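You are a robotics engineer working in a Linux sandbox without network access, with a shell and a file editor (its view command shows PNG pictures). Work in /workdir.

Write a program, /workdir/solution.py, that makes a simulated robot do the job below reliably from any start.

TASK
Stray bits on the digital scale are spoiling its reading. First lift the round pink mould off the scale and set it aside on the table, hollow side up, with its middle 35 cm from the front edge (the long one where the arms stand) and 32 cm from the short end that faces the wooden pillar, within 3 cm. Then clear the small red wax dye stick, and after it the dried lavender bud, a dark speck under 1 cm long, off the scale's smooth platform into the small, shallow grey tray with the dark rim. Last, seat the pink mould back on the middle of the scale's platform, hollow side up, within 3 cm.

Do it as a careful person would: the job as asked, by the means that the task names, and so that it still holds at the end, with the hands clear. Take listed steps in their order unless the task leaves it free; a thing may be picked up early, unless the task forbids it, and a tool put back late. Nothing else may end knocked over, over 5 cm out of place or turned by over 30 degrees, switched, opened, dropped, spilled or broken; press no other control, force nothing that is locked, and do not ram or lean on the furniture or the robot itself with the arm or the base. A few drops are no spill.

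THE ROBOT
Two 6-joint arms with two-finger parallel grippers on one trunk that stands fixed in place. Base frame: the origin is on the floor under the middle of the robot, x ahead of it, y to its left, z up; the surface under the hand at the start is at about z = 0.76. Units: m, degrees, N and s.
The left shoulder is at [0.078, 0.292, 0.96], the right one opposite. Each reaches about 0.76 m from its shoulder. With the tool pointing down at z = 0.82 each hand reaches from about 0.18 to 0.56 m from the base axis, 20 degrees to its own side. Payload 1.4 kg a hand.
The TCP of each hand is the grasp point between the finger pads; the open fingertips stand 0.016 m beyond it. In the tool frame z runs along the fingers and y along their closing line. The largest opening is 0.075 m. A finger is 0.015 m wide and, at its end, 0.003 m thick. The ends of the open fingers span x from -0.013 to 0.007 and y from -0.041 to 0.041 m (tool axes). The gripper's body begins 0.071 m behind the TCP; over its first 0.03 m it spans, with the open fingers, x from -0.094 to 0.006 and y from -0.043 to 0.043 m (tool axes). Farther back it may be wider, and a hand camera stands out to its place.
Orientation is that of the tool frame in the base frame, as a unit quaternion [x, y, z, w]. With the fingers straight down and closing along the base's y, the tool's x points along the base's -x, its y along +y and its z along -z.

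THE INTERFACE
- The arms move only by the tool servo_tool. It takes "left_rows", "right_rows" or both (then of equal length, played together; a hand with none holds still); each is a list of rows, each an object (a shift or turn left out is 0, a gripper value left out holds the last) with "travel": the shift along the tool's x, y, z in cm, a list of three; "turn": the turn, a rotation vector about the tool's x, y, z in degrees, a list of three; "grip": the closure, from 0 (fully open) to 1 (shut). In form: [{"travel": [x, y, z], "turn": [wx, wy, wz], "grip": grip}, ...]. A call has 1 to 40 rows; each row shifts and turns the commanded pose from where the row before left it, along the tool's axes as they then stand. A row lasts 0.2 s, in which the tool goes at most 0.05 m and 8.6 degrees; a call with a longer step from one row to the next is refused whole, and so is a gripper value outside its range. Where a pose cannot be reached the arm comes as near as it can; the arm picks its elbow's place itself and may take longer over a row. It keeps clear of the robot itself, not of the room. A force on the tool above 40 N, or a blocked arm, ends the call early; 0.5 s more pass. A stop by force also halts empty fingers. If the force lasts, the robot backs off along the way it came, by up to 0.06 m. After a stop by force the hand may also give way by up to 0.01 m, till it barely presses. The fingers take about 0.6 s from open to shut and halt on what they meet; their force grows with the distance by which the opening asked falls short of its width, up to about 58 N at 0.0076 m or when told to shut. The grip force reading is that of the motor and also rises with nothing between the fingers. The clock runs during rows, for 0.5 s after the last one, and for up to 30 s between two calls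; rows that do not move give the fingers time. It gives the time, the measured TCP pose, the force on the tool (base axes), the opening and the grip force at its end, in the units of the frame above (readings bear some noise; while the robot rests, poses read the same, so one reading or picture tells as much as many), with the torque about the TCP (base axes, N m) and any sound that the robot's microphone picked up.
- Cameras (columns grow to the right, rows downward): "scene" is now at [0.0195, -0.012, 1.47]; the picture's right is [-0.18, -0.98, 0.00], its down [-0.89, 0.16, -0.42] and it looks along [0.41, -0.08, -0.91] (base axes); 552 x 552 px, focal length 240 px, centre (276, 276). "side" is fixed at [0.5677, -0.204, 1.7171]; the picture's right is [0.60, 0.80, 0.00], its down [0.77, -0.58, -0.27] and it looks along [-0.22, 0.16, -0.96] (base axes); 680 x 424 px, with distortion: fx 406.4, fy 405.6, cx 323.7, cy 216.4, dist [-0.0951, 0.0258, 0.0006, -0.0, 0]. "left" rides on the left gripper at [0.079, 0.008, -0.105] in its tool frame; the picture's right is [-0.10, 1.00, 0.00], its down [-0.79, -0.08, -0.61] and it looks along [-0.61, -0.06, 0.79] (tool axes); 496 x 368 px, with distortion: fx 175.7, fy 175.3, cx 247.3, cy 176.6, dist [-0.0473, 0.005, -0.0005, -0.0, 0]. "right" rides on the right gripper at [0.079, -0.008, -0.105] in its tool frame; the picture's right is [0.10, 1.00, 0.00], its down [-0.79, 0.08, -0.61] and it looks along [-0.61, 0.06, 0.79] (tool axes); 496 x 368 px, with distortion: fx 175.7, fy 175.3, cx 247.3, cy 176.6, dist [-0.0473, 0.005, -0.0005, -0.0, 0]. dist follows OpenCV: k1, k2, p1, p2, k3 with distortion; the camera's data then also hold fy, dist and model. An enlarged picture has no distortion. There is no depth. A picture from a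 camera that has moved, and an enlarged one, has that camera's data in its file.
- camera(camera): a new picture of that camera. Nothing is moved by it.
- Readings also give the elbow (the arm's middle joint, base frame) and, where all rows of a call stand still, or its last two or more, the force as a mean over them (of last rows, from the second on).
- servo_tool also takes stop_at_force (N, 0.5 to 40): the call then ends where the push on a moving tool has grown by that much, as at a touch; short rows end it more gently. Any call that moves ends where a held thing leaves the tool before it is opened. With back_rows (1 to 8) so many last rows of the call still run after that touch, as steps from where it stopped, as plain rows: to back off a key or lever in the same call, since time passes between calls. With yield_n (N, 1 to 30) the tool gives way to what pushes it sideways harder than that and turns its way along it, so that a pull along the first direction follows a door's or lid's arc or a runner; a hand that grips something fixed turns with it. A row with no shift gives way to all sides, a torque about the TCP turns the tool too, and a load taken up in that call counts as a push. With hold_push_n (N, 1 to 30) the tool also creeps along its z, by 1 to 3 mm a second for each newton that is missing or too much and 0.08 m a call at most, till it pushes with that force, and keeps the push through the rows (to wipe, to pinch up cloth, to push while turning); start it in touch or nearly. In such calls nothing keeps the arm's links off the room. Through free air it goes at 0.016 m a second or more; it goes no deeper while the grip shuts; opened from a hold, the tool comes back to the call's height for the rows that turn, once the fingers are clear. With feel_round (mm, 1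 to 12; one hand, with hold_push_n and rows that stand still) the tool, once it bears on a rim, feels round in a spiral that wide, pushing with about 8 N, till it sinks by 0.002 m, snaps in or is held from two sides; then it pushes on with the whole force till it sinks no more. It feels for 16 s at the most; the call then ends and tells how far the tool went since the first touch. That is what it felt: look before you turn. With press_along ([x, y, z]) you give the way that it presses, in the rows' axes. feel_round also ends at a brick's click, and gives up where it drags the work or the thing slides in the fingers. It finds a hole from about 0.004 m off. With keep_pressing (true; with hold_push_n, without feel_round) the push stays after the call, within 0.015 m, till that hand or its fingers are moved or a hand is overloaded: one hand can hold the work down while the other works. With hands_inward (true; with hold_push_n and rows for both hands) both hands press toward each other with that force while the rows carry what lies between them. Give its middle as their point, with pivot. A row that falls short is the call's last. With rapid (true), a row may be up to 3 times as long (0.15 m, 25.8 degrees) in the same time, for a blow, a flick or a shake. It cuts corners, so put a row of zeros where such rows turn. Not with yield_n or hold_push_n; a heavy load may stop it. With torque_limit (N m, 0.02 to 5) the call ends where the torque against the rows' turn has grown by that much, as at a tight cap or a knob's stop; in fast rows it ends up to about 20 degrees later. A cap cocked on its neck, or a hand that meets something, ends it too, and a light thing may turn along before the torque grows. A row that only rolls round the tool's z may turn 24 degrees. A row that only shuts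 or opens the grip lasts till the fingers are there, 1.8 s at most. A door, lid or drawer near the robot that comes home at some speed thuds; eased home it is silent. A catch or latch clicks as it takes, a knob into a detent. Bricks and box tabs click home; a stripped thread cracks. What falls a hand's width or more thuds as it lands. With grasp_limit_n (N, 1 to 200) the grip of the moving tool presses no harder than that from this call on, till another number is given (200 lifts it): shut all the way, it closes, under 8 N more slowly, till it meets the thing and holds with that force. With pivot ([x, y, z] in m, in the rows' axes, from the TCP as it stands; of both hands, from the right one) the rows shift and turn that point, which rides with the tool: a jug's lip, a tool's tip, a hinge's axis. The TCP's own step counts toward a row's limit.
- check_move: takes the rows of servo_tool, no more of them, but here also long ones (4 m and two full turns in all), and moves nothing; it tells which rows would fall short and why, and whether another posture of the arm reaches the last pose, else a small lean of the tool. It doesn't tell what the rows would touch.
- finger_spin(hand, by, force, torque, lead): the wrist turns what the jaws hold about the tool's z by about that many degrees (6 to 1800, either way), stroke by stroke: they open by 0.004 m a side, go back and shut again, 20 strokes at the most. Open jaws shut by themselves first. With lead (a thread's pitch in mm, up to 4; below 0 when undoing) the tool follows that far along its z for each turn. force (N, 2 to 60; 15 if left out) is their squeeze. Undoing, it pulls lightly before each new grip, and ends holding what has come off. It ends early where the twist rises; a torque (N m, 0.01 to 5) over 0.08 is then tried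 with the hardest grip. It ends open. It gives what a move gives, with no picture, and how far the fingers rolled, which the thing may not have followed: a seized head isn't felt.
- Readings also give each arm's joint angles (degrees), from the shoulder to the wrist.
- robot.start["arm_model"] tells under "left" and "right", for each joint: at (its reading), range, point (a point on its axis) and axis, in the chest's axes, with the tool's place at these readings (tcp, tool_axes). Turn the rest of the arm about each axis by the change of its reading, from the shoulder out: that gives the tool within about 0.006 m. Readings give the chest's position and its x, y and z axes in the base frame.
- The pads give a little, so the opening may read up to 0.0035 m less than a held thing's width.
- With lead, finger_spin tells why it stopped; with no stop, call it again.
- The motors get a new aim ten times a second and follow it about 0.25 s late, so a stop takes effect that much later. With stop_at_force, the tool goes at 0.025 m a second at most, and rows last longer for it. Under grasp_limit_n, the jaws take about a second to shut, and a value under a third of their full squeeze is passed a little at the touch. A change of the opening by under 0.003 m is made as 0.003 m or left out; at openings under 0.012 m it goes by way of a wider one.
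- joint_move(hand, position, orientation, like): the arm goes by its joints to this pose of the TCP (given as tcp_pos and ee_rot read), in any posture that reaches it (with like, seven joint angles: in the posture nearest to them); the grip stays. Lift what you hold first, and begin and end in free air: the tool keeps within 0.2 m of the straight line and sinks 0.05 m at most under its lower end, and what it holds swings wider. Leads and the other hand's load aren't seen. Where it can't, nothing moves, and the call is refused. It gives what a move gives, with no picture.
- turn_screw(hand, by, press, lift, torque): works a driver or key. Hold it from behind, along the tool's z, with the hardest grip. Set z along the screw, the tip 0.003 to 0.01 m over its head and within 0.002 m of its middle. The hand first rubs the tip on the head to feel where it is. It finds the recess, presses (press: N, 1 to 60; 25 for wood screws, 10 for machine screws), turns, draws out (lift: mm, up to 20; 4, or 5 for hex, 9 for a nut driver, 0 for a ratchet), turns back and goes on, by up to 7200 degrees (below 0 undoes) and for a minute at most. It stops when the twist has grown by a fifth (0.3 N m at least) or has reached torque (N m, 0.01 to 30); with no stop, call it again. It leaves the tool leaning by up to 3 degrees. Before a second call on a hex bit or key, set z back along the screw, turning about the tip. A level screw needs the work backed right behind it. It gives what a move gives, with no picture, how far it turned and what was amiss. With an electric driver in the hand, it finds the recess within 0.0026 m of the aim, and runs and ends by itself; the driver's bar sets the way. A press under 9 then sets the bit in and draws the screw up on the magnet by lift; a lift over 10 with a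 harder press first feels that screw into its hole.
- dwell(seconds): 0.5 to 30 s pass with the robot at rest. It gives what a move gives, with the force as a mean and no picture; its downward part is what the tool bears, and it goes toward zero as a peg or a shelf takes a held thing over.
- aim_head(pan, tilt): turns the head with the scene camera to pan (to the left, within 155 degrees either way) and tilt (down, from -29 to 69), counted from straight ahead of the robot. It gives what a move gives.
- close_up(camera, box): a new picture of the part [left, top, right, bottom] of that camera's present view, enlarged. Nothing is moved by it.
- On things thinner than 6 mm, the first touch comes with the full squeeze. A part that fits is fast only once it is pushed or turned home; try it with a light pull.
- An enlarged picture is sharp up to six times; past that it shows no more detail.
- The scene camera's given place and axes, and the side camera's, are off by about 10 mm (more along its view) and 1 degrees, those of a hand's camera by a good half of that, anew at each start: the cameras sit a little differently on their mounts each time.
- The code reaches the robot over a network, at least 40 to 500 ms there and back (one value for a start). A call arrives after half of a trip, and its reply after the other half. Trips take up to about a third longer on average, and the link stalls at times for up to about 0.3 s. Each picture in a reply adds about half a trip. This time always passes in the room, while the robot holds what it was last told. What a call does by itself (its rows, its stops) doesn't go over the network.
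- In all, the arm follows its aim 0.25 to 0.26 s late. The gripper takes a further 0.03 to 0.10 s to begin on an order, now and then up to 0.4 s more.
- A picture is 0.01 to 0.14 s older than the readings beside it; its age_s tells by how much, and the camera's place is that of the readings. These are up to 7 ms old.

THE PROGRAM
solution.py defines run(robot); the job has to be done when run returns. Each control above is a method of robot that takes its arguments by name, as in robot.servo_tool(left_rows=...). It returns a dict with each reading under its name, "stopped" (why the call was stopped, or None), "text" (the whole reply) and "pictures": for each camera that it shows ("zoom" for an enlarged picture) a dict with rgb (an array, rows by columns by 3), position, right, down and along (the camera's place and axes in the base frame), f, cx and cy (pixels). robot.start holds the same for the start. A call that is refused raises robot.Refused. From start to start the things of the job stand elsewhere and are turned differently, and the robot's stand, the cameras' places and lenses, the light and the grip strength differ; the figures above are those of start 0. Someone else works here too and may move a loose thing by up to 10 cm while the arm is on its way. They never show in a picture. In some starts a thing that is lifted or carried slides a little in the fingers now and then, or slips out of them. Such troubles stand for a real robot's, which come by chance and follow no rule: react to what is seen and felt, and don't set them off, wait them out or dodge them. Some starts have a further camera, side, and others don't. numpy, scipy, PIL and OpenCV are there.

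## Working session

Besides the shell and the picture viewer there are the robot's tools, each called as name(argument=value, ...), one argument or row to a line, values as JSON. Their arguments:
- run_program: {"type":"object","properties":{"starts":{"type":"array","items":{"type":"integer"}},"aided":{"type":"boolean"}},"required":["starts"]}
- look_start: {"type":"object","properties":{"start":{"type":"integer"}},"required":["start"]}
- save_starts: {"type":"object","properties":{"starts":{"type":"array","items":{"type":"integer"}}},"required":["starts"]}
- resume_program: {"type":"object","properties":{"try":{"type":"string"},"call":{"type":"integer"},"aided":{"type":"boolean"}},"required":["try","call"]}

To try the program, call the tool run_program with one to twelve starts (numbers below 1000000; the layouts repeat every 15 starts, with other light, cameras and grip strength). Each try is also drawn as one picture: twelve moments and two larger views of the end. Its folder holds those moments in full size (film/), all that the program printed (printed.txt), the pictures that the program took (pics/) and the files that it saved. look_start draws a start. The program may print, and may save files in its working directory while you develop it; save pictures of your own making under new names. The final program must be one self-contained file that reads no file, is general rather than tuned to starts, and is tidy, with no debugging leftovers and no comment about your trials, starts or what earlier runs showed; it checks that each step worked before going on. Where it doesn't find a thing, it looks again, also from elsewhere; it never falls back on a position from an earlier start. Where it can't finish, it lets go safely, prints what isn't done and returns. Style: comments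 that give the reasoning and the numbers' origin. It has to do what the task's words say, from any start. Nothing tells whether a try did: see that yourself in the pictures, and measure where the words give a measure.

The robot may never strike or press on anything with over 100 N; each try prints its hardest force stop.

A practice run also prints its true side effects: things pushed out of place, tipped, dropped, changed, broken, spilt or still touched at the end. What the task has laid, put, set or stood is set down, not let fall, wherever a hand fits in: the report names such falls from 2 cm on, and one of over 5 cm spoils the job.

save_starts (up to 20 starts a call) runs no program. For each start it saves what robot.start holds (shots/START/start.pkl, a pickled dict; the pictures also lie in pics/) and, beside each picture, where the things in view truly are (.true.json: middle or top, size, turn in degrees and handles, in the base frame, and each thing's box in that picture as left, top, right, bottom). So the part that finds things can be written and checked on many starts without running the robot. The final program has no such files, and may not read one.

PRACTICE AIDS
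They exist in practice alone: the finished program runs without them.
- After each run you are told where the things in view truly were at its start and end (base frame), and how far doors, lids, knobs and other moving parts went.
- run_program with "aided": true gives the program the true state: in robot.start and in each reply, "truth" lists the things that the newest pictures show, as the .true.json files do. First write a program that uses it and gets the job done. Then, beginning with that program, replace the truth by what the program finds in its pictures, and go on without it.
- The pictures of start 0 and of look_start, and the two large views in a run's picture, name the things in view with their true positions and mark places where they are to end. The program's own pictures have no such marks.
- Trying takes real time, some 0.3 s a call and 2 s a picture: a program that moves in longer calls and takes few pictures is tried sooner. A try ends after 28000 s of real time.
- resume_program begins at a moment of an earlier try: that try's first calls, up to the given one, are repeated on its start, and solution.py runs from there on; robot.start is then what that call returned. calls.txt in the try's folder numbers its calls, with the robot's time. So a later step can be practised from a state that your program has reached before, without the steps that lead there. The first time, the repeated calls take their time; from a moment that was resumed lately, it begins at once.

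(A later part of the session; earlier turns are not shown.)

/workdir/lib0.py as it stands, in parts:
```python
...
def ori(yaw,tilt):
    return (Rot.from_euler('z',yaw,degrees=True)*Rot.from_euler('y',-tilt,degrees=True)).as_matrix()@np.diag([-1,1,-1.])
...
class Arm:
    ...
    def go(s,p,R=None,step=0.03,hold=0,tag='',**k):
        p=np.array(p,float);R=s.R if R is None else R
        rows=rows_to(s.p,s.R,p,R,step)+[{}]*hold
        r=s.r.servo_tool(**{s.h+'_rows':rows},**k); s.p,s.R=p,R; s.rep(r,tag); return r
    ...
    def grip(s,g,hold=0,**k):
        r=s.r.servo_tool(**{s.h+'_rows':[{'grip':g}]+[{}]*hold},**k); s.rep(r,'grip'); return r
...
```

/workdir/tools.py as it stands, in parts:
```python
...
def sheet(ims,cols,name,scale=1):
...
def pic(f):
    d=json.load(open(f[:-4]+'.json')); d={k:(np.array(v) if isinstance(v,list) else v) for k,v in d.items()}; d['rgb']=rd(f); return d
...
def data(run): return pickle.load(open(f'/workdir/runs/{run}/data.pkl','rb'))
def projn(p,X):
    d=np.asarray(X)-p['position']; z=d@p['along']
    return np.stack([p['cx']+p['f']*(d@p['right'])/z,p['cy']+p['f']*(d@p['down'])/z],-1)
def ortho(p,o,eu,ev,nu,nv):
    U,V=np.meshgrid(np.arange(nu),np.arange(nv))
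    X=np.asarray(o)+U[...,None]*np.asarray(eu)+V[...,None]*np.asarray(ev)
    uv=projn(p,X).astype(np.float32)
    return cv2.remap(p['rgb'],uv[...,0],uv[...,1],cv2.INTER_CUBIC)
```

View /workdir/v/a.png

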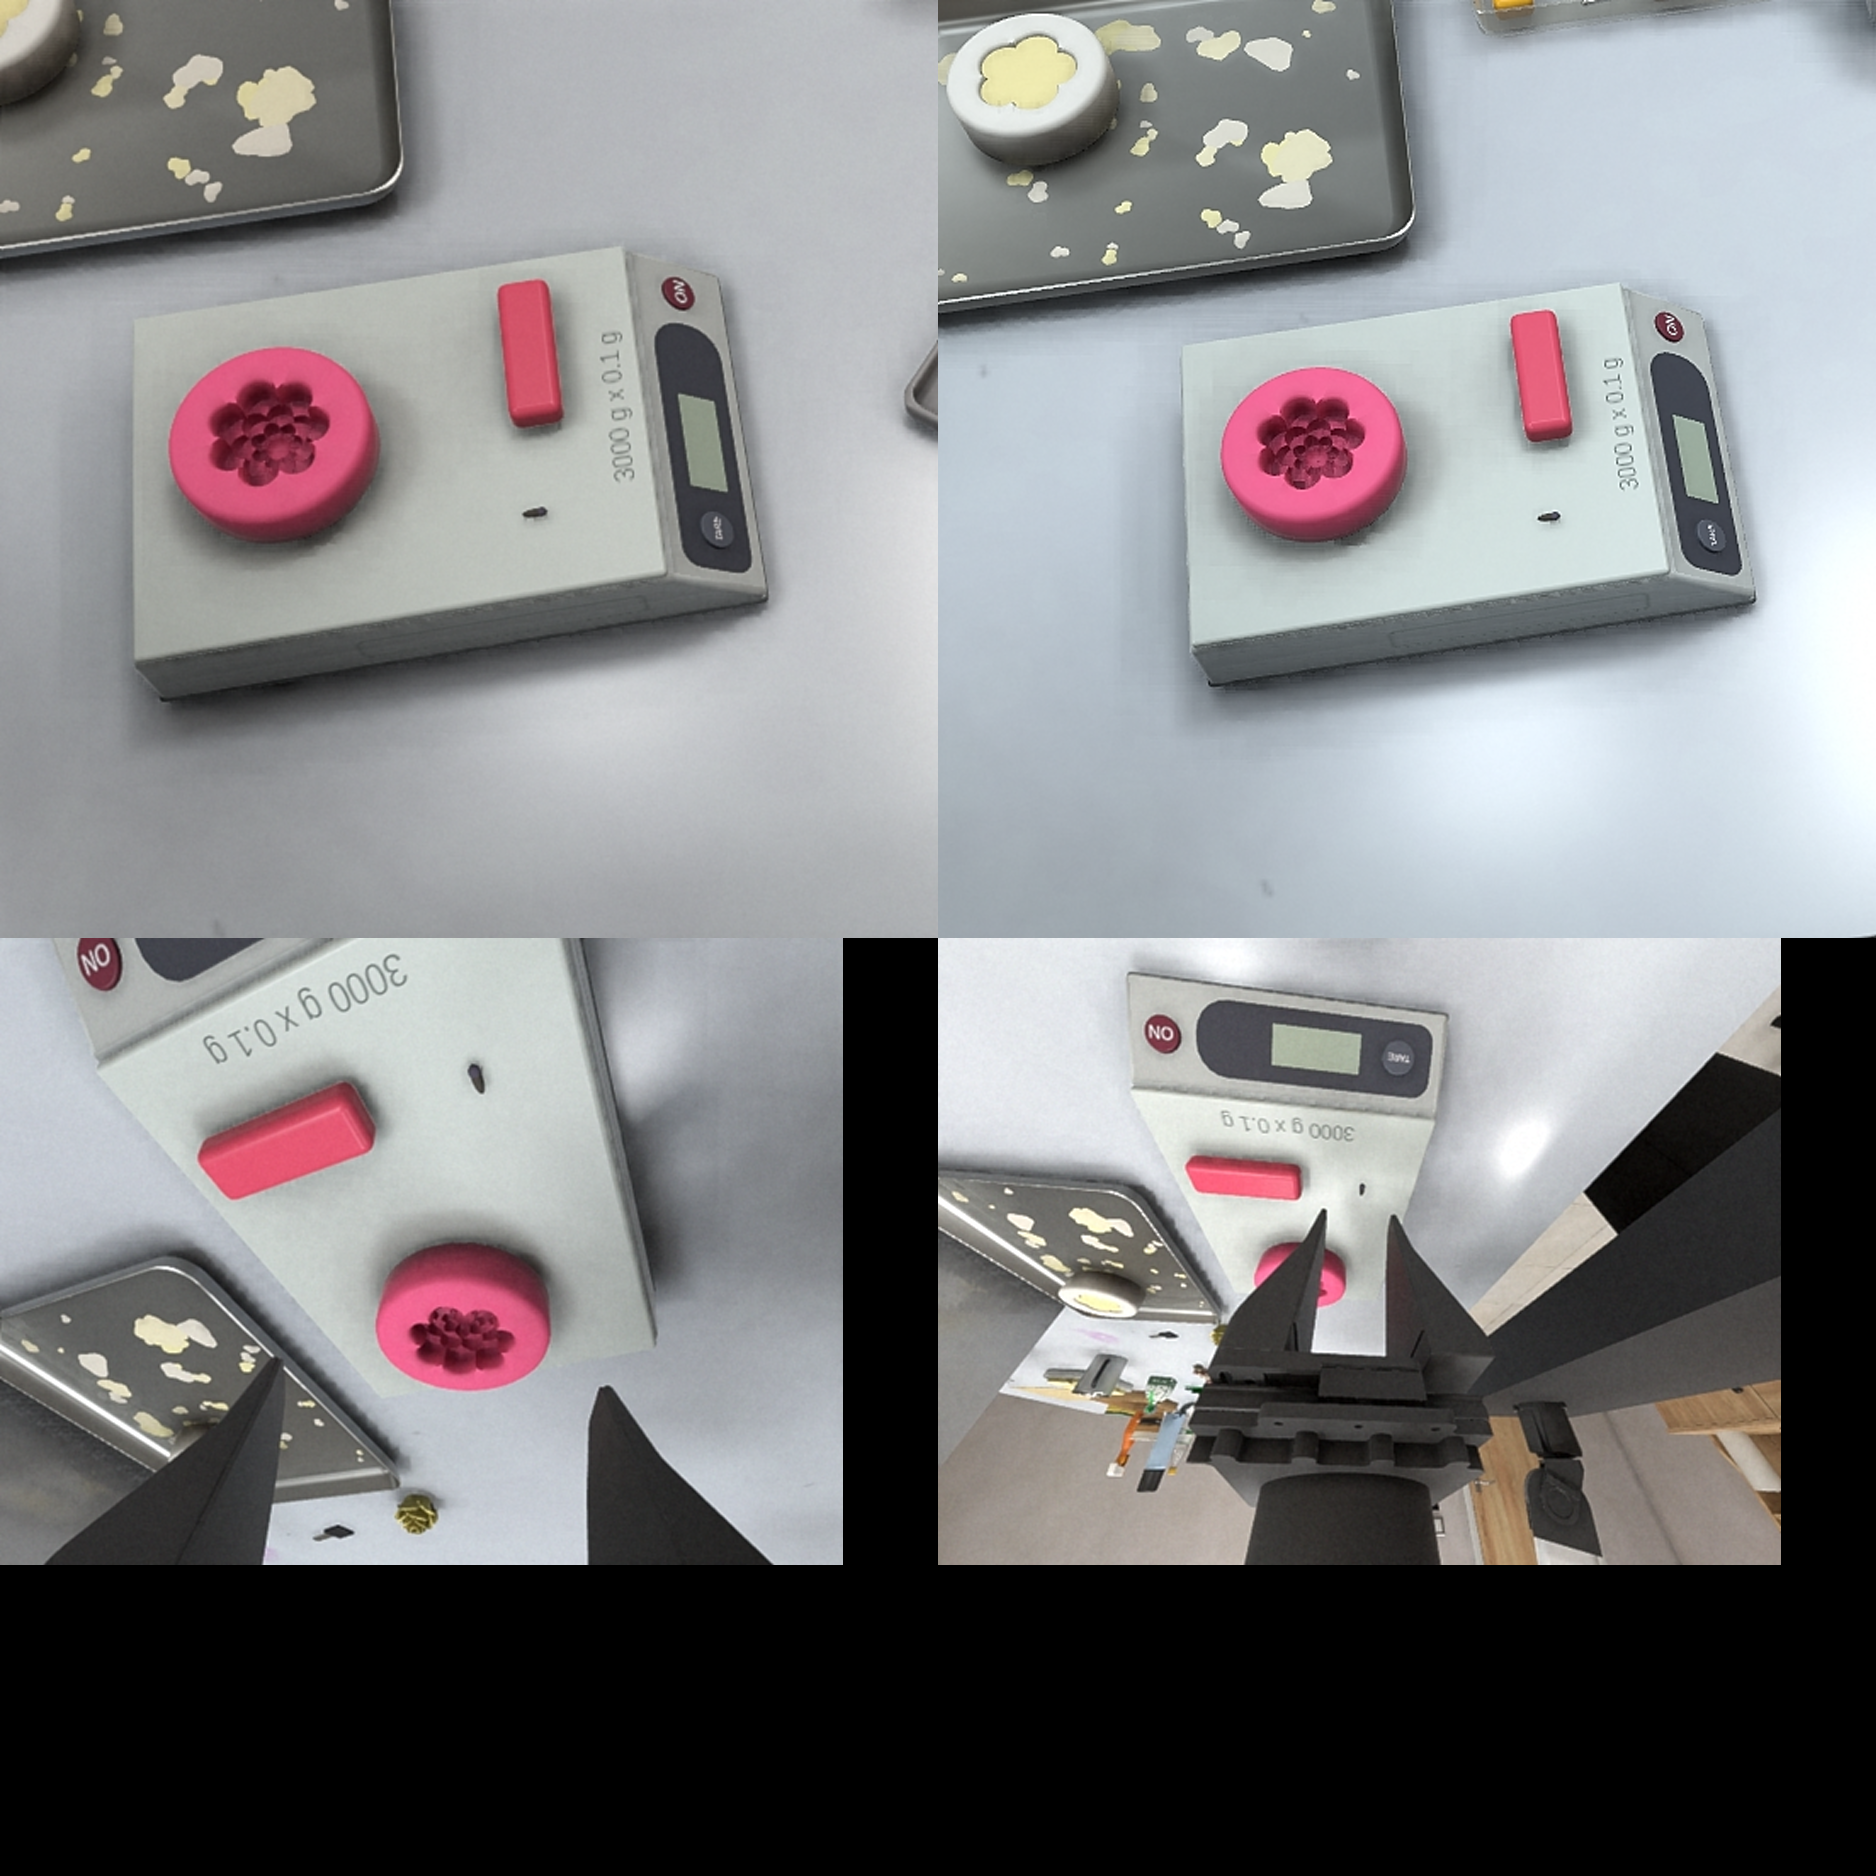

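```bash
cd /workdir; cat runs/003_start0/pics/010_zoom.json; echo; cat > t1.py <<'E'
from tools import *
from scipy.spatial.transform import Rotation as Rot
from scipy import ndimage as ndi
np.set_printoptions(precision=2,suppress=True)
def pose(r): return np.array(r['right_tcp_pos']),Rot.from_quat(r['right_ee_rot']).as_matrix()
def ray(p,uv):
    uv=np.asarray(uv,float)
    return p['along']+((uv[...,0:1]-p['cx'])/p['f'])*p['right']+((uv[...,1:2]-p['cy'])/p['f'])*p['down']
def tips(p,P,R,gap,dbg=None):
    g=cv2.GaussianBlur(p['rgb'].astype(np.float32).mean(2),(0,0),0.7)
    out=[]
    for sg in (-1,1):
        tip=P+R@[0.006,sg*(gap/2+0.0015),0.016]; base=P+R@[0.004,sg*(gap/2+0.008),-0.012]
        ut=projn(p,tip); ub=projn(p,base)
        lev=np.percentile(g[int(ub[1])-20:int(ub[1])+20,max(0,int(ub[0])-30):int(ub[0])+30],10)
        m=g<lev*1.5+15
        lab,n=ndi.label(m)
        yy,xx=np.nonzero(m); k=np.argmin((xx-ub[0])**2+(yy-ub[1])**2); l=lab[yy[k],xx[k]]
        yy,xx=np.nonzero(lab==l); s=np.abs(xx-ut[0])<min(70,p['f']*gap/0.145/2); yy,xx=yy[s],xx[s]
        ex=projn(p,tip+0.001*R[:,1])-ut; ex/=np.linalg.norm(ex); up=np.array([ex[1],-ex[0]])
        h=xx*up[0]+yy*up[1]; k=np.argmax(h)
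        # refine at half level
        x0,y0=xx[k],yy[k]; S=4
        W=cv2.resize(cv2.getRectSubPix(g,(25,25),(float(x0),float(y0))),None,fx=S,fy=S,interpolation=cv2.INTER_CUBIC)
        bg=np.median(W[:6*S]); mm=W<(bg+lev)/2
        lab,n=ndi.label(mm); mm=lab==lab[14*S+2,12*S+2] if lab[14*S+2,12*S+2] else lab==lab[12*S+2,12*S+2]
        y,x=np.nonzero(mm); x=(x+.5)/S-.5-12+x0; y=(y+.5)/S-.5-12+y0
        h=x*up[0]+y*up[1]; top=h>h.max()-p['f']*0.001/0.145
        u=ex*np.mean(x[top]*ex[0]+y[top]*ex[1])+up*h.max()
        out.append(u)
    return np.array(out)
for s in [0,1,3,8,9,12]:
    D=data(f'005_start{s}'); p=D['fing']; P,R=pose(p['read']); gap=p['read']['right_finger_gap']
    u=tips(p,P,R,gap)
    d=ray(p,u+.5)@R; c=(p['position']-P)@R
    # two tips differ only along y
    A=np.c_[-d[0],d[1]]; t=np.linalg.lstsq(A,[0,gap+0.003,0],rcond=None)[0]
    print(s,u.ravel(),c*1000,(c+t[0]*d[0])*1000,(c+t[1]*d[1])*1000,p['f'])
import re
for f,gap in [('025',0.0148),('027',0.0371),('029',0.0749)]:
    p=pic(f'runs/004_start0/pics/{f}_zoom.png'); R=Rot.from_euler('z',30,degrees=True).as_matrix()@np.diag([-1,1,-1.]); P=np.array([0.251,-0.199,0.8992])
    u=tips(p,P,R,gap); print(gap,u.ravel(),np.linalg.norm(u[0]-u[1]))
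E
python3 t1.py
```

```text
{"position": [0.2812, -0.0702, 0.9644], "right": [-0.7609, 0.6478, -0.0388], "down": [0.2757, 0.3768, 0.8843], "along": [0.5875, 0.6621, -0.4653], "f": 156.3, "cx": 247.2, "cy": 176.1, "age_s": 0.031}
0 [107.25 100.09 402.33 125.85] [  79.46   -7.77 -104.95] [  3.49 -37.31  26.12] [ 3.39 40.59 26.06] 573.3
1 [ 74.44 106.17 411.34 133.27] [  78.92   -7.61 -105.26] [ 10.16 -40.6    8.78] [10.44 37.5   8.96] 573.3
3 [ 80.64 103.21 401.34 128.81] [  79.4    -7.89 -104.85] [  7.87 -40.85  15.56] [ 8.23 37.25 15.77] 573.3
8 [ 97.31 112.14 389.85 135.04] [  78.96   -7.46 -105.3 ] [ -0.73 -39.27  25.13] [-0.28 38.63 25.41] 573.3
9 [ 80.39 111.4  389.19 136.28] [  78.99   -7.49 -104.97] [  3.19 -42.08  19.09] [ 3.41 36.02 19.23] 573.3
12 [ 88.94 117.11 407.24 144.03] [  79.53   -7.79 -105.06] [  5.3  -38.99  13.76] [ 5.16 38.91 13.67] 573.3
0.0148 [215.9   95.19 302.34 103.  ] 86.79204592027878
0.0371 [163.18  90.65 353.74 107.53] 191.30686935728824
0.0749 [ 71.14  82.73 441.76 115.01] 372.0315021178385
```

```bash
cd /workdir; cat > t2.py <<'E'
exec(open('t1.py').read().split('for s in [0,1,3')[0])
from scipy.optimize import least_squares
def calib(D):
    p=D['fing']; P,R=pose(p['read']); gap=p['read']['right_finger_gap']
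    u=tips(p,P,R,gap); d=ray(p,u+.5)@R; c=(p['position']-P)@R
    t=np.linalg.lstsq(np.c_[-d[0],d[1]],[0,gap+0.0034,0],rcond=None)[0]
    return np.array([0.006,0,0.016])-(c+(t[0]*d[0]+t[1]*d[1])/2)
def mould_pts(r=0.0365,h=0.022,et=0.003,eb=0.001):
    a=np.linspace(0,2*np.pi,72,endpoint=False); P=[]
    for t in np.radians([0,30,60,90]):
        for rr,z in [(r-et+et*np.cos(t),h/2-et+et*np.sin(t)),(r-eb+eb*np.cos(t),-h/2+eb-eb*np.sin(t))]:
            P.append(np.c_[rr*np.cos(a),rr*np.sin(a),0*a+z])
    return np.vstack(P)
def stick_pts(l=0.06,w=0.02,h=0.013,e=0.0025):
    d=np.array([[np.cos(a)*np.cos(b),np.sin(a)*np.cos(b),np.sin(b)] for a in np.radians([0,30,60,90]) for b in np.radians([0,30,60,90])])
    return np.vstack([(np.array([l,w,h])/2-e+e*d)*[i,j,k] for i in(-1,1) for j in(-1,1) for k in(-1,1)])
def blobs(p):
    f=cv2.GaussianBlur(p['rgb'].astype(np.float32),(0,0),0.8); r,g,b=f[...,0],f[...,1],f[...,2]
    red=(r-g)/(r+g+20)
    lab,n=ndi.label(red>0.22)
    out=[]
    for l in range(1,n+1):
        m=lab==l
        if m.sum()<150: continue
        out.append((m,np.median((b-g)[m]/(r-g)[m]),np.median(red[m]),np.median(r[m])))
    return out,f
def outline(p,m,f):
    m=ndi.binary_fill_holes(m)
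    c=max(cv2.findContours(m.astype(np.uint8),cv2.RETR_EXTERNAL,cv2.CHAIN_APPROX_NONE)[0],key=len)[:,0].astype(float)
    t=np.roll(c,-3,0)-np.roll(c,3,0); n=np.c_[-t[:,1],t[:,0]]; n/=np.linalg.norm(n,axis=1,keepdims=True)+1e-9
    if np.mean(np.sum(n*(c-c.mean(0)),1))<0: n=-n
    k=max(1,len(c)//150); c,n=c[::k],n[::k]
    s=np.arange(-4,4.1,0.5); Q=c[:,None]+s[None,:,None]*n[:,None]
    V=cv2.remap(f,Q[...,0].astype(np.float32),Q[...,1].astype(np.float32),cv2.INTER_LINEAR)
    d=V[...,0]-V[...,1]; half=(d[:,0]+d[:,-1])/2
    pos=-4+0.5*np.clip((d-d[:,-1:])/(d[:,:1]-d[:,-1:]+1e-6),0,1)[:,1:].sum(1)+0.25
    H,W=m.shape
    ok=(V[:,-1].mean(1)>60)&(c.min(1)>5)&(c[:,0]<W-6)&(c[:,1]<H-6)&(d[:,0]>2*np.abs(d[:,-1]))
    return (c+pos[:,None]*n)[ok]+0.5
def hull_dist(uv,c):
    h=uv[cv2.convexHull(uv.astype(np.float32),returnPoints=False)[:,0]]
    e=np.roll(h,-1,0)-h; L=np.linalg.norm(e,axis=1); k=L>1e-3; n=np.c_[e[k,1],-e[k,0]]/L[k,None]
    return np.max(c@n.T-np.sum(n*h[k],1),1)
def fit(p,c,M,X0,R0,sig=6):
    def f(x):
        R=Rot.from_rotvec(np.radians(x[3:])).as_matrix()@R0
        return np.r_[hull_dist(projn(p,M@R.T+X0+x[:3]/1000),c),x[3:]/sig]
    r=least_squares(f,np.zeros(6),loss='soft_l1',f_scale=0.7,diff_step=None,jac='3-point',x_scale=1)
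    return X0+r.x[:3]/1000,r.x[3:],np.median(np.abs(r.fun[:-3]))
if __name__=='__main__':
  items={'m':[],'s':[]}
  for s in [0,1,3,8,9,12]:
    D=data(f'005_start{s}'); off=calib(D); T=D['truth']; mt=np.array(T['seven-petal silicone mould']['centre']); st=np.array(T['wax dye stick']['centre'])
    print('start',s,off*1000)
    for n in ['scene_scale','over_z','mould_z','stick_z','stick','bud']:
        p=dict(D[n]); P,R=pose(p['read'])
        if n[:5]!='scene': p['position']=p['position']+R@off
        B,f=blobs(p)
        for m,hue,red,r in B:
            if r<140: continue
            kind='m' if hue>0.2 else 's'
            c=outline(p,m,f); tr=mt if kind=='m' else st
            if len(c)<60: continue
            d=ray(p,c.mean(0)); X0=p['position']+d*(tr[2]-p['position'][2])/d[2]
            X,w,e=fit(p,c,mould_pts() if kind=='m' else stick_pts(),X0,np.eye(3))
            print(f'  {n:12s}',kind,'hue %.2f red %.2f'%(hue,red),len(c),'dX',(X-tr)*1000,'w',w,'e %.2f'%e)
            items[kind].append((s,n,{k:v for k,v in p.items() if k!='rgb'},c,X,w))
  pickle.dump(items,open('items.pkl','wb'))
E
python3 t2.py
```

```text
start 0 [  2.95  -1.68 -10.77]
  scene_scale  s hue 0.16 red 0.40 210 dX [12.55  9.7  -4.07] w [5.98 5.25 0.87] e 0.47
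  scene_scale  m hue 0.27 red 0.40 150 dX [ 23.87  15.02 -23.05] w [-0.16  3.28 -1.85] e 0.31
  over_z       s hue 0.18 red 0.42 236 dX [  2.88 -18.15 -25.33] w [-7.87 -0.12 -3.8 ] e 0.19
  over_z       m hue 0.27 red 0.39 261 dX [  0.22 -18.15 -19.11] w [-4.62  5.21 -0.56] e 0.25
  mould_z      m hue 0.25 red 0.40 134 dX [  3.49 -15.16 -10.86] w [-4.53  5.09 -5.01] e 0.32
  stick_z      s hue 0.17 red 0.39 279 dX [  9.08 -20.59 -11.16] w [-2.32  4.39 -1.62] e 0.12
  stick        s hue 0.17 red 0.39 110 dX [ 10.83 -20.57 -12.24] w [-1.49  5.37 -1.66] e 0.12
  bud          s hue 0.18 red 0.40 157 dX [  5.34 -16.94 -16.55] w [-18.7    1.9   -3.19] e 0.13
start 1 [-3.95  1.52  6.55]
  scene_scale  m hue 0.21 red 0.36 256 dX [  -0.29 -121.46   16.8 ] w [ 4.55 38.54  9.25] e 10.67
  scene_scale  m hue 0.34 red 0.37 177 dX [ -1.78   5.13 -24.51] w [-2.26  6.97  0.36] e 0.37
  over_z       s hue 0.19 red 0.41 229 dX [ 9.76 27.32  0.39] w [-6.1  -7.41 -3.73] e 0.18
  over_z       m hue 0.28 red 0.39 249 dX [ 5.05 25.63 11.73] w [ 1.8  -3.53  1.01] e 0.21
  mould_z      s hue 0.18 red 0.43 197 dX [ 6.77 53.24  6.11] w [ 0.28 -6.32 -7.81] e 0.35
  stick_z      s hue 0.18 red 0.43 85 dX [15.07 48.51  1.74] w [-0.64 -7.81 -7.75] e 0.19
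  bud          s hue 0.18 red 0.38 108 dX [ 8.61 60.3   2.05] w [-4.92 -2.31 -4.54] e 0.10
start 3 [-1.68  1.77 -0.28]
  scene_scale  s hue 0.16 red 0.39 253 dX [-7.1   4.61 -5.02] w [5.41 5.93 1.24] e 0.42
  scene_scale  m hue 0.26 red 0.40 164 dX [ -0.27   9.27 -19.48] w [-2.62  3.37 -0.43] e 0.28
  over_z       s hue 0.16 red 0.42 240 dX [  1.79  -0.01 -15.78] w [-7.55 -3.05 -4.98] e 0.23
  over_z       m hue 0.24 red 0.40 249 dX [ 0.03 -0.83 -5.91] w [-1.68  2.22  0.96] e 0.20
  stick_z      s hue 0.14 red 0.41 146 dX [ 4.65 -6.13 -5.42] w [ 0.91  2.24 -2.37] e 0.10
  stick        s hue 0.14 red 0.40 124 dX [ 6.25 -6.15 -6.43] w [ 0.15  3.09 -2.46] e 0.11
  bud          s hue 0.15 red 0.39 163 dX [-0.18 -2.7  -9.09] w [-16.4    0.02  -3.61] e 0.12
start 8 [ 6.92  0.28 -9.94]
  scene_scale  s hue 0.17 red 0.40 202 dX [-2.64  7.33 -8.36] w [-1.22  2.61  0.88] e 0.17
  scene_scale  m hue 0.28 red 0.39 160 dX [ -1.92   9.73 -11.22] w [-0.27  2.81  0.5 ] e 0.30
  over_z       s hue 0.20 red 0.40 241 dX [ -3.42 -11.17 -21.2 ] w [-8.91 -0.03 -7.86] e 0.19
  over_z       m hue 0.27 red 0.37 268 dX [  1.53  -9.92 -12.1 ] w [-1.89  5.19  2.34] e 0.28
  mould_z      m hue 0.24 red 0.41 160 dX [-0.35 -5.2  -6.76] w [-1.03  5.23 -7.67] e 0.47
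  stick_z      s hue 0.16 red 0.41 279 dX [  6.42 -11.45  -9.36] w [ 0.45  2.79 -5.6 ] e 0.17
  stick        m hue 0.26 red 0.41 202 dX [15.11 -4.98 -6.92] w [-1.68  3.93 -1.76] e 0.23
  stick        s hue 0.16 red 0.40 109 dX [ 10.23 -11.53 -12.64] w [ 1.78  3.18 -5.64] e 0.11
  bud          s hue 0.17 red 0.38 153 dX [ -1.74 -16.07 -13.91] w [-18.93   2.39  -6.83] e 0.13
  bud          m hue 0.28 red 0.36 65 dX [  5.73 -52.24  23.84] w [-33.74  -3.21   0.32] e 2.24
start 9 [ 3.09  3.01 -3.8 ]
  scene_scale  m hue 0.20 red 0.38 186 dX [-191.07 -149.83  312.57] w [13.94 53.29 25.7 ] e 6.03
  scene_scale  m hue 0.32 red 0.37 292 dX [  4.81 -18.57 -10.71] w [-1.43  2.58 -0.77] e 0.37
  over_z       m hue 0.20 red 0.40 234 dX [ 50.96 -66.25 -51.69] w [-57.12  11.73  14.56] e 0.78
  over_z       m hue 0.29 red 0.38 260 dX [ 7.43  8.85 -0.9 ] w [-0.79  0.68  0.64] e 0.24
  mould_z      s hue 0.19 red 0.41 70 dX [-17.53  -3.49  24.58] w [ 0.02  1.49 -4.07] e 0.06
  mould_z      m hue 0.26 red 0.39 154 dX [-0.14 11.57  3.95] w [0.48 1.05 1.27] e 0.37
  stick_z      s hue 0.18 red 0.41 293 dX [ 9.19  4.34 -3.2 ] w [ 0.47 -2.32 -4.8 ] e 0.18
  stick        s hue 0.18 red 0.40 114 dX [13.15  4.72 -6.51] w [-1.1  -1.73 -4.82] e 0.12
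  bud          s hue 0.19 red 0.37 159 dX [-0.47  3.33 -2.43] w [-16.04  -0.68  -5.32] e 0.10
start 12 [1.15 0.   1.67]
  scene_scale  m hue 0.23 red 0.36 198 dX [ 19.18 -60.83 -10.6 ] w [-2.37 36.   -3.68] e 8.36
  scene_scale  m hue 0.36 red 0.36 151 dX [ 11.02  10.64 -31.53] w [-0.87  4.3   0.83] e 0.26
  over_z       s hue 0.17 red 0.41 229 dX [10.09  7.78 -9.9 ] w [-6.94 -4.84 -3.53] e 0.17
  over_z       m hue 0.25 red 0.38 266 dX [ 6.73  7.15 -4.63] w [-2.49 -0.5  -1.33] e 0.26
  mould_z      s hue 0.16 red 0.42 65 dX [-10.9   -4.36  23.72] w [-0.    0.42 -0.97] e 0.04
  mould_z      m hue 0.22 red 0.40 152 dX [2.72 8.86 0.05] w [-1.69 -0.57 -1.54] e 0.28
  stick_z      m hue 0.24 red 0.40 77 dX [ 17.13  11.07 -10.24] w [ 2.2  -0.08  2.13] e 0.40
  stick_z      s hue 0.15 red 0.42 155 dX [ 9.    2.38 -3.7 ] w [-0.97 -2.13 -1.29] e 0.12
  stick        m hue 0.25 red 0.40 238 dX [ 8.94  6.48 -3.74] w [-2.93 -0.22  4.48] e 0.20
  stick        s hue 0.14 red 0.41 123 dX [11.71  2.65 -5.73] w [-1.88 -1.82 -1.56] e 0.11
  bud          s hue 0.16 red 0.38 155 dX [ 4.08  8.27 -3.92] w [-14.46  -2.61  -2.3 ] e 0.13
  bud          m hue 0.27 red 0.36 72 dX [  3.29 -34.4   27.7 ] w [-28.4   -4.36   1.26] e 2.26
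```

```bash
cd /workdir; cat > t3.py <<'E'
exec(open('t2.py').read().split("if __name__")[0])
np.set_printoptions(precision=1,suppress=True)
# manual points (1.7x sheet coordinates)
obs=[(0,'scene_scale',(0,0),dict(FL=(135,321),FR=(624,247),NR=(665,572),NL=(135,661),L1=(679,394),L2=(713,397),L3=(727,492),L4=(693,487),ON=(679,293),TA=(716,529),SF=(719,277),SN=(766,595))),
 (9,'scene_scale',(938,0),dict(FL=(1183,346),FR=(1620,283),NR=(1668,571),NL=(1192,646),L1=(1676,416),L2=(1704,420),L3=(1719,504),L4=(1691,499),ON=(1669,326),TA=(1711,536),SF=(1702,314),SN=(1755,598))),
 (12,'bud',(938,938),dict(FR=(1133,1091),NR=(1436,1122),L1=(1272,1066),L2=(1272,1023),L3=(1361,1033),L4=(1358,1075),ON=(1162,1033),TA=(1398,1057),SF=(1128,973),SN=(1447,1015))),
 (0,'over_z',(0,938),dict(FL=(381,1397),FR=(97,1068),NL=(654,1348),ON=(98,962)))]
names=['L1','L2','L3','L4','SF','SN']
Ds=[data(f'005_start{s}') for s,*_ in obs]
def pts(x):
    d=dict(FL=[x[0],x[1],0],FR=[x[0],x[2],0],NR=[-x[0],x[2],0],NL=[-x[0],x[1],0],ON=[56,-114,-16],TA=[-50,-115,-16.3])
    d.update(L1=[x[3],x[5],x[6]],L4=[x[4],x[5],x[6]],L2=[x[3],x[7],x[8]],L3=[x[4],x[7],x[8]],SF=[x[9],x[10],x[11]],SN=[-x[9],x[10],x[11]])
    return {k:np.array(v)/1000 for k,v in d.items()}
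def f(x):
    P=pts(x); r=[]
    for i,(s,n,o,d) in enumerate(obs):
        c=np.array(Ds[i]['truth']['scale platform_top']['top']); y=x[12+6*i:18+6*i]; R=Rot.from_rotvec(np.radians(y[3:])).as_matrix()
        for k,u in d.items(): r+=list(projn(Ds[i][n],c+y[:3]/1000+R@P[k])-(np.array(u)-o+.5)/1.7)
        r+=list(y[:3]/30)+list(y[3:]/(1.5 if n[0]=='s' else 8))
    return np.array(r)
x=least_squares(f,np.r_[70,95,-95,15,-20,-108,-10,-120,-20,72,-129,-30,np.zeros(24)]).x
print(x[:12]); print(x[12:].reshape(-1,6)); print(f(x))
# ortho of slope
i=2; s,n,o,d=obs[i]; c=np.array(Ds[i]['truth']['scale platform_top']['top']); y=x[12+6*i:18+6*i]; R=Rot.from_rotvec(np.radians(y[3:])).as_matrix()
P=pts(x); o=(P['L1']+P['L2'])/2*[0,1,1]; ev=np.array([0,-np.cos(np.radians(40)),-np.sin(np.radians(40))]); print('slope origin',o*1000)
im=ortho(Ds[i][n],c+y[:3]/1000+R@(o+[-0.08,0,0]-0.035*ev),R@[0.000125,0,0],R@ev*0.000125,1280,560)
for k in range(0,1280,80): cv2.line(im,(k,0),(k,560),(0,255,0),1); cv2.putText(im,str(k//8-80),(k+2,12),0,0.45,(255,0,0),1)
for k in range(40,560,80): cv2.line(im,(0,k),(1280,k),(0,255,0),1); cv2.putText(im,str(k//8-35),(2,k-2),0,0.45,(255,0,0),1)
sheet([im],1,'v/a.png')
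E
python3 t3.py
```

```text
[  71.2   94.   -95.1    8.1  -32.7 -108.5  -11.9 -121.2  -20.4   71.9
 -129.5  -33.9]
[[ 10.8  10.1  -4.6  -0.4  -0.2   0.3]
 [-10.7 -21.4   9.3  -1.1  -0.4  -0.7]
 [  0.9   4.6  -3.3  -3.8  -0.6  -0.3]
 [  0.2 -18.2 -24.4  -1.5   6.6   0.3]]
[ 0.3  0.  -0.9 -0.5 -0.2  0.1 -0.1 -0.4  0.1 -0.3  0.7  1.   0.5 -0.4
 -0.5 -0.1  0.3 -0.2  0.2  0.5 -0.7  0.2  0.4 -0.   0.4  0.3 -0.2 -0.2
 -0.1  0.2 -0.5  0.2  0.3 -0.2  0.6  0.5  0.3 -0.3 -1.1 -0.5  0.3  0.6
  0.4 -0.4 -1.3 -0.5  1.   0.   0.1  0.6 -0.3  0.5  0.1 -0.4 -0.4 -0.7
  0.3 -0.8 -0.3 -0.4 -0.5 -0.2 -1.1 -0.1 -0.2 -1.5 -0.5  0.6  0.8  1.1
  0.8 -1.   0.5  0.5 -0.1  0.7 -0.2  0.4  0.5 -0.6  0.   0.2 -0.1 -0.5
 -0.1 -0.   0.5  0.1 -0.4  0.4 -0.4 -0.   0.4 -0.4  0.  -0.6 -0.8 -0.2
  0.8  0. ]
slope origin [   0.  -114.9  -16.1]
```

View /workdir/v/a.png

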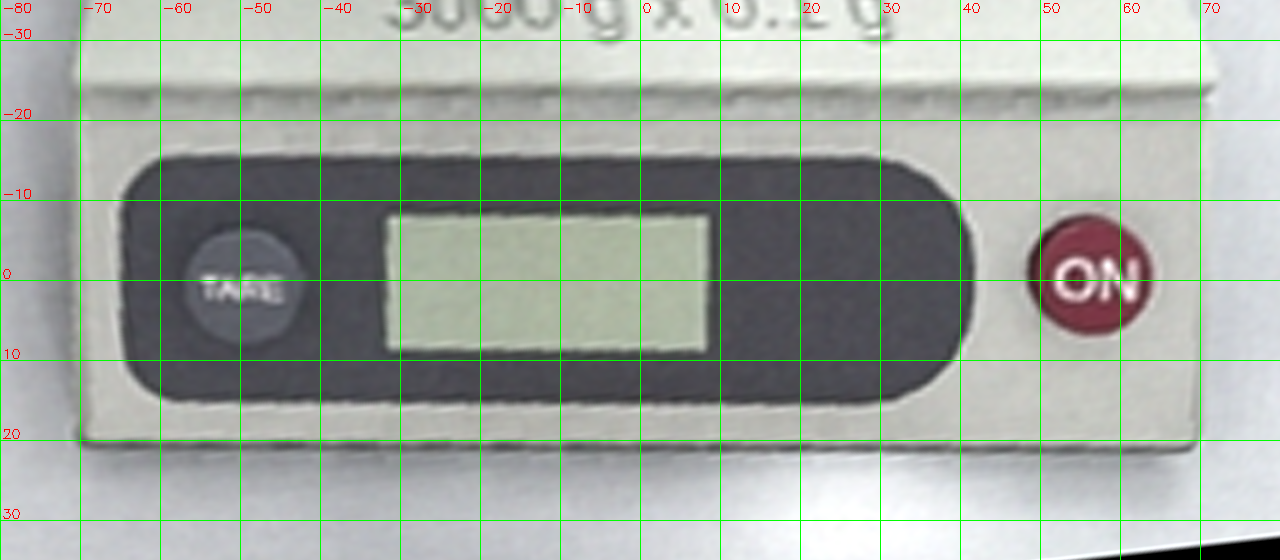

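```bash
cd /workdir; cat lib0.py > solution.py; cat >> solution.py <<'E'
import builtins
LOG=open('log.txt','w')
def print(*a,**k): builtins.print(*a,**k,file=LOG,flush=True)
def run(robot):
    s=robot.start
    T={}
    for t in s['truth']: T.setdefault(t['name']+('_top' if 'top' in t else ''),t)
    c=np.array(T['scale platform_top']['top'])
    D={'truth':T,'arm':s['arm_model']['right']}
    def keep(n,p,arm=None):
        D[n]=dict(p); D[n]['read']={k:v for k,v in A.last.items() if k.startswith('right')}
        return p
    def full(n,box=[70,0,426,264]):
        return keep(n,robot.close_up(camera='right',box=box)['pictures']['zoom'])
    L=Arm(robot,'left');A=Arm(robot,'right')
    L.go([0.3,0.45,0.96])
    A.go([0.22,-0.3,0.93],ori(0,0),hold=2)
    keep('fing',robot.close_up(camera='right',box=[172,120,322,231])['pictures']['zoom'])
    A.grip(1)
    poses=[((-0.05,-0.07,0.90),90,5),((-0.05,-0.07,0.86),90,10),((-0.03,-0.10,0.90),60,5),((0.0,-0.10,0.88),30,10),((0.02,-0.08,0.88),0,18),((-0.03,-0.15,0.88),0,5),
       ((0.06,-0.18,0.86),20,15),((0.08,-0.12,0.87),70,25),((-0.04,-0.2,0.85),110,0),((-0.08,-0.24,0.84),60,0),((0.0,-0.05,0.88),120,30),((0.0,-0.04,0.88),60,32),((-0.05,-0.07,0.90),90,5)]
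    for i,(d,y,t) in enumerate(poses):
        A.go(np.r_[c[:2]+d[:2],d[2]],ori(y,t),hold=2)
        full(f'p{i}',[0,0,496,368] if i in(4,5,6,7,9) else [70,0,426,264])
    p0=A.p+[0,0,-0.03]
    for i,d in enumerate([(0,0,0),(.01,0,0),(0,0,0),(-.01,0,0),(0,0,0),(0,.01,0),(0,0,0),(0,-.01,0),(0,0,0),(0,0,-.02),(0,0,0)]):
        A.go(p0+d,hold=2); full(f'q{i}')
    pickle.dump(D,open('data.pkl','wb'))
E
cat > t4.py <<'E'
exec(open('t2.py').read().split("if __name__")[0])
np.set_printoptions(precision=1,suppress=True)
PAR=dict(hx=71.2,y0=-95.,y1=94.5,oy=-114.9,oz=-16.1,ang=40.,pl=-65.,pr=41.5,pv=15.4,ll=-31.7,lr=8.4,lv=8.4)
def model(q=PAR):
    P=[];N=[];K=[]
    ev=np.array([0,-np.cos(np.radians(q['ang'])),-np.sin(np.radians(q['ang']))]); o=np.array([0,q['oy'],q['oz']]); ex=np.array([1.,0,0]); ey=np.array([0,1.,0])
    def line(a,b,n,kind):
        for t in np.linspace(0,1,n): P.append(a+(b-a)*t); N.append(b-a); K.append(kind)
    def sl(u,v): return o+u*ex+v*ev
    def box(c,kind,ns,trim):
        for i in range(4):
            a,b=c[i],c[(i+1)%4]; t=(b-a)/np.linalg.norm(b-a)*trim
            if ns[i]: line(a+t,b-t,ns[i],kind)
    # counter-clockwise from above
    box([sl(q['ll'],q['lv']),sl(q['lr'],q['lv']),sl(q['lr'],-q['lv']),sl(q['ll'],-q['lv'])],1,[8,4,8,4],3)
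    line(sl(-56,q['pv']),sl(26,q['pv']),14,-1); line(sl(26,-q['pv']),sl(-56,-q['pv']),14,-1); line(sl(q['pl'],-7),sl(q['pl'],7),5,-1); line(sl(q['pr'],2),sl(q['pr'],-2),3,-1)
    hx=q['hx']; box([np.array(v,float) for v in[(-hx,q['y0'],0),(hx,q['y0'],0),(hx,q['y1'],0),(-hx,q['y1'],0)]],0,[20,28,20,28],5)
    N=np.array(N); return np.array(P)/1000,N/np.linalg.norm(N,axis=1,keepdims=True),np.array(K)
def edges(p,f,X,T,K,rng):
    u=projn(p,X); t=projn(p,X+0.001*T)-u; t/=np.linalg.norm(t,axis=1,keepdims=True); n=np.c_[-t[:,1],t[:,0]]  # outward
    s=np.arange(-rng-2,rng+2.01,0.5); V=0
    for a in(-1.5,0,1.5):
        Q=(u[:,None]+s[None,:,None]*n[:,None]+a*t[:,None]-.5).astype(np.float32)
        V=V+cv2.remap(f,Q[...,0],Q[...,1],cv2.INTER_LINEAR,borderMode=cv2.BORDER_REPLICATE)/3
    Lg=np.log(V+8); lum=Lg.mean(2); gr=Lg[...,1]-(Lg[...,0]+Lg[...,2])/2
    dl=lum[:,:-4]-lum[:,4:]; dg=gr[:,:-4]-gr[:,4:]; ss=s[2:-2]
    lin=V.mean(2); dv=(lin[:,:-4]-lin[:,4:])/(np.median(lin,axis=1,keepdims=True)+8)
    S=np.where(K[:,None]==0,np.hypot(dv,4*np.maximum(dg,0)),K[:,None]*dv)
    bad=(ndi.minimum_filter1d(lin,13,axis=1)<62)|(ndi.maximum_filter1d(Lg[...,0]-Lg[...,1],13,axis=1)>0.12)
    S=np.where((K[:,None]==0)&bad[:,2:-2],0,S)
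    k=np.argmax(S*np.exp(-0.5*(ss/rng)**2),1); k=np.clip(k,1,len(ss)-2); i=np.arange(len(k))
    a,b,c=S[i,k-1],S[i,k],S[i,k+1]; d=ss[k]+0.5*np.clip(0.5*(a-c)/np.minimum(a-2*b+c,-1e-6),-1,1)
    H,W=f.shape[:2]
    ok=(b>np.where(K==0,0.05,0.2))&(a>0)&(c>0)&(np.abs(d)<rng)&(u.min(1)>4)&(u[:,0]<W-4)&(u[:,1]<H-4)
    return u+d[:,None]*n,n,ok
def find_lcd(p):
    g=cv2.GaussianBlur(p['rgb'].astype(np.float32).mean(2),(0,0),0.6); out=[]
    ref=np.percentile(g,80)
    for th in(0.5,0.62):
        cs,h=cv2.findContours((g<th*ref).astype(np.uint8),cv2.RETR_CCOMP,cv2.CHAIN_APPROX_NONE)
        for c,hh in zip(cs,h[0]):
            A=cv2.contourArea(c)
            if hh[3]<0 or A<40 or A<0.85*cv2.contourArea(cv2.convexHull(c)): continue
            m=np.zeros(g.shape,np.uint8); cv2.drawContours(m,[c],0,1,-1); col=np.log(np.median(p['rgb'][m>0],0)+8)
            out.append((col[1]-(col[0]+col[2])/2,c[:,0].astype(float)+.5,A))
    return sorted(out,key=lambda o:-o[0])
def fit_scale(p,c0,R0,sig=(30,8),init=True):
    f=cv2.GaussianBlur(p['rgb'].astype(np.float32),(0,0),0.7); P,T,K=model()
    x=np.zeros(6); lc=P[K==1].mean(0)
    if init:
        L=find_lcd(p)
        if not L: return None
        u=L[0][1].mean(0); d=ray(p,u); X=c0+R0@lc; x[:3]=(p['position']+d*((X-p['position'])@p['along'])-X)*1000
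    def place(x):
        R=Rot.from_rotvec(np.radians(x[3:])).as_matrix()@R0; return c0+R0@lc+x[:3]/1000-R@lc,R
    for rng,full in[(.005,0),(.003,0),(.008,1),(.005,1),(.003,1),(.0015,1),(.0015,1)]:
        c,R=place(x); k=(K!=0)|bool(full); px=max(2.5,rng*p['f']/np.linalg.norm(c-p['position']))
        u,n,ok=edges(p,f,P[k]@R.T+c,T[k]@R.T,K[k],px); PP=P[k][ok]; u,n=u[ok],n[ok]
        def res(x):
            c,R=place(x); return np.r_[np.sum((projn(p,PP@R.T+c)-u)*n,1),0.5*x[:3]/sig[0],0.5*x[3:]/sig[1]]
        r=least_squares(res,x,loss='cauchy',f_scale=max(.5,px/5)); x=r.x
    c,R=place(x); e=r.fun[:-6]
    return dict(c=c,R=R,w=x[3:],ok=ok,u=u,n=n,e=e,good=[int(np.sum(np.abs(e[K[ok]==k])<0.8)) for k in(1,-1,0)])
def draw(p,r):
    im=p['rgb'].copy(); P,T,K=model()
    if r:
        for u in projn(p,P@r['R'].T+r['c']): cv2.circle(im,(int(u[0]),int(u[1])),1,(0,0,255),-1)
        for u,e in zip(r['u'],r['e']): im[int(u[1]),int(u[0])]=(0,255,0) if abs(e)<.8 else (255,0,0)
    return im
if __name__=='__main__':
  ims=[]
  for s in [0,1,3,8,9,12]:
    D=data(f'005_start{s}'); off=calib(D); c=np.array(D['truth']['scale platform_top']['top'])
    for n in ['scene_scale','over','bud']:
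        p=dict(D[n]); P,R=pose(p['read'])
        if n[:5]!='scene': p['position']=p['position']+R@off
        r=fit_scale(p,c,np.eye(3),(30,1.5) if n[0]=='s' else (30,8)); ims.append(draw(p,r)[:400,:500])
        if r: print(s,n,(r['c']-c)*1000,r['w'],r['good'],'%.2f'%np.median(np.abs(r['e'])))
  sheet(ims[:9],3,'v/a.png')
E
python3 t4.py
```

```text
0 scene_scale [0. 0. 0.] [ 0.  0. -0.] [0, 0, 2] 0.92
0 over [ -4.2 -23.7 -11.8] [-3.1  4.9 -1.5] [24, 12, 79] 0.16
0 bud [  1.8 -22.   -9.5] [-3.8  4.4 -1.7] [24, 18, 64] 0.24
1 scene_scale [-12.6   2.2  -6.9] [0.7 0.  0.5] [24, 17, 90] 0.32
1 over [ 2.7 20.2 13.5] [ 3.6 -3.6 -0.6] [24, 36, 71] 0.20
1 bud [-3.3 18.3 10.9] [ 3.7 -3.7 -0.4] [24, 23, 53] 0.27
3 scene_scale [ -1.2 233.8   1.3] [ 0.  -0.2  0.5] [0, 14, 0] 0.04
3 over [-4.1 -5.4 -2.1] [-0.1  2.  -2.1] [24, 24, 77] 0.20
3 bud [-2.1 -6.6 -2. ] [-0.1  1.5 -2.2] [24, 22, 62] 0.18
8 scene_scale [0. 0. 0.] [0. 0. 0.] [0, 1, 0] 0.24
8 over [ -5.6 -14.9  -6.7] [-0.7  4.3 -5.5] [24, 34, 78] 0.24
8 bud [ -0.3 -18.9  -6. ] [-1.2  3.9 -5.6] [24, 22, 66] 0.29
9 scene_scale [125.7 232.6  -6.3] [-36.3   2.8   3.3] [3, 7, 4] 0.12
9 over [1.2 2.9 3.4] [ 0.6  0.1 -4.5] [24, 36, 79] 0.23
9 bud [-0.  -0.   3.1] [ 0.2 -0.7 -4.3] [24, 22, 64] 0.31
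12 scene_scale [ -1.6   9.3 -14. ] [ 0.4 -0.  -0.5] [24, 17, 92] 0.26
12 over [3.6 1.7 0. ] [-1.1 -1.  -1.2] [24, 36, 82] 0.20
12 bud [ 1.2  3.2 -0.3] [-1.3 -1.6 -0.8] [24, 22, 63] 0.22
```

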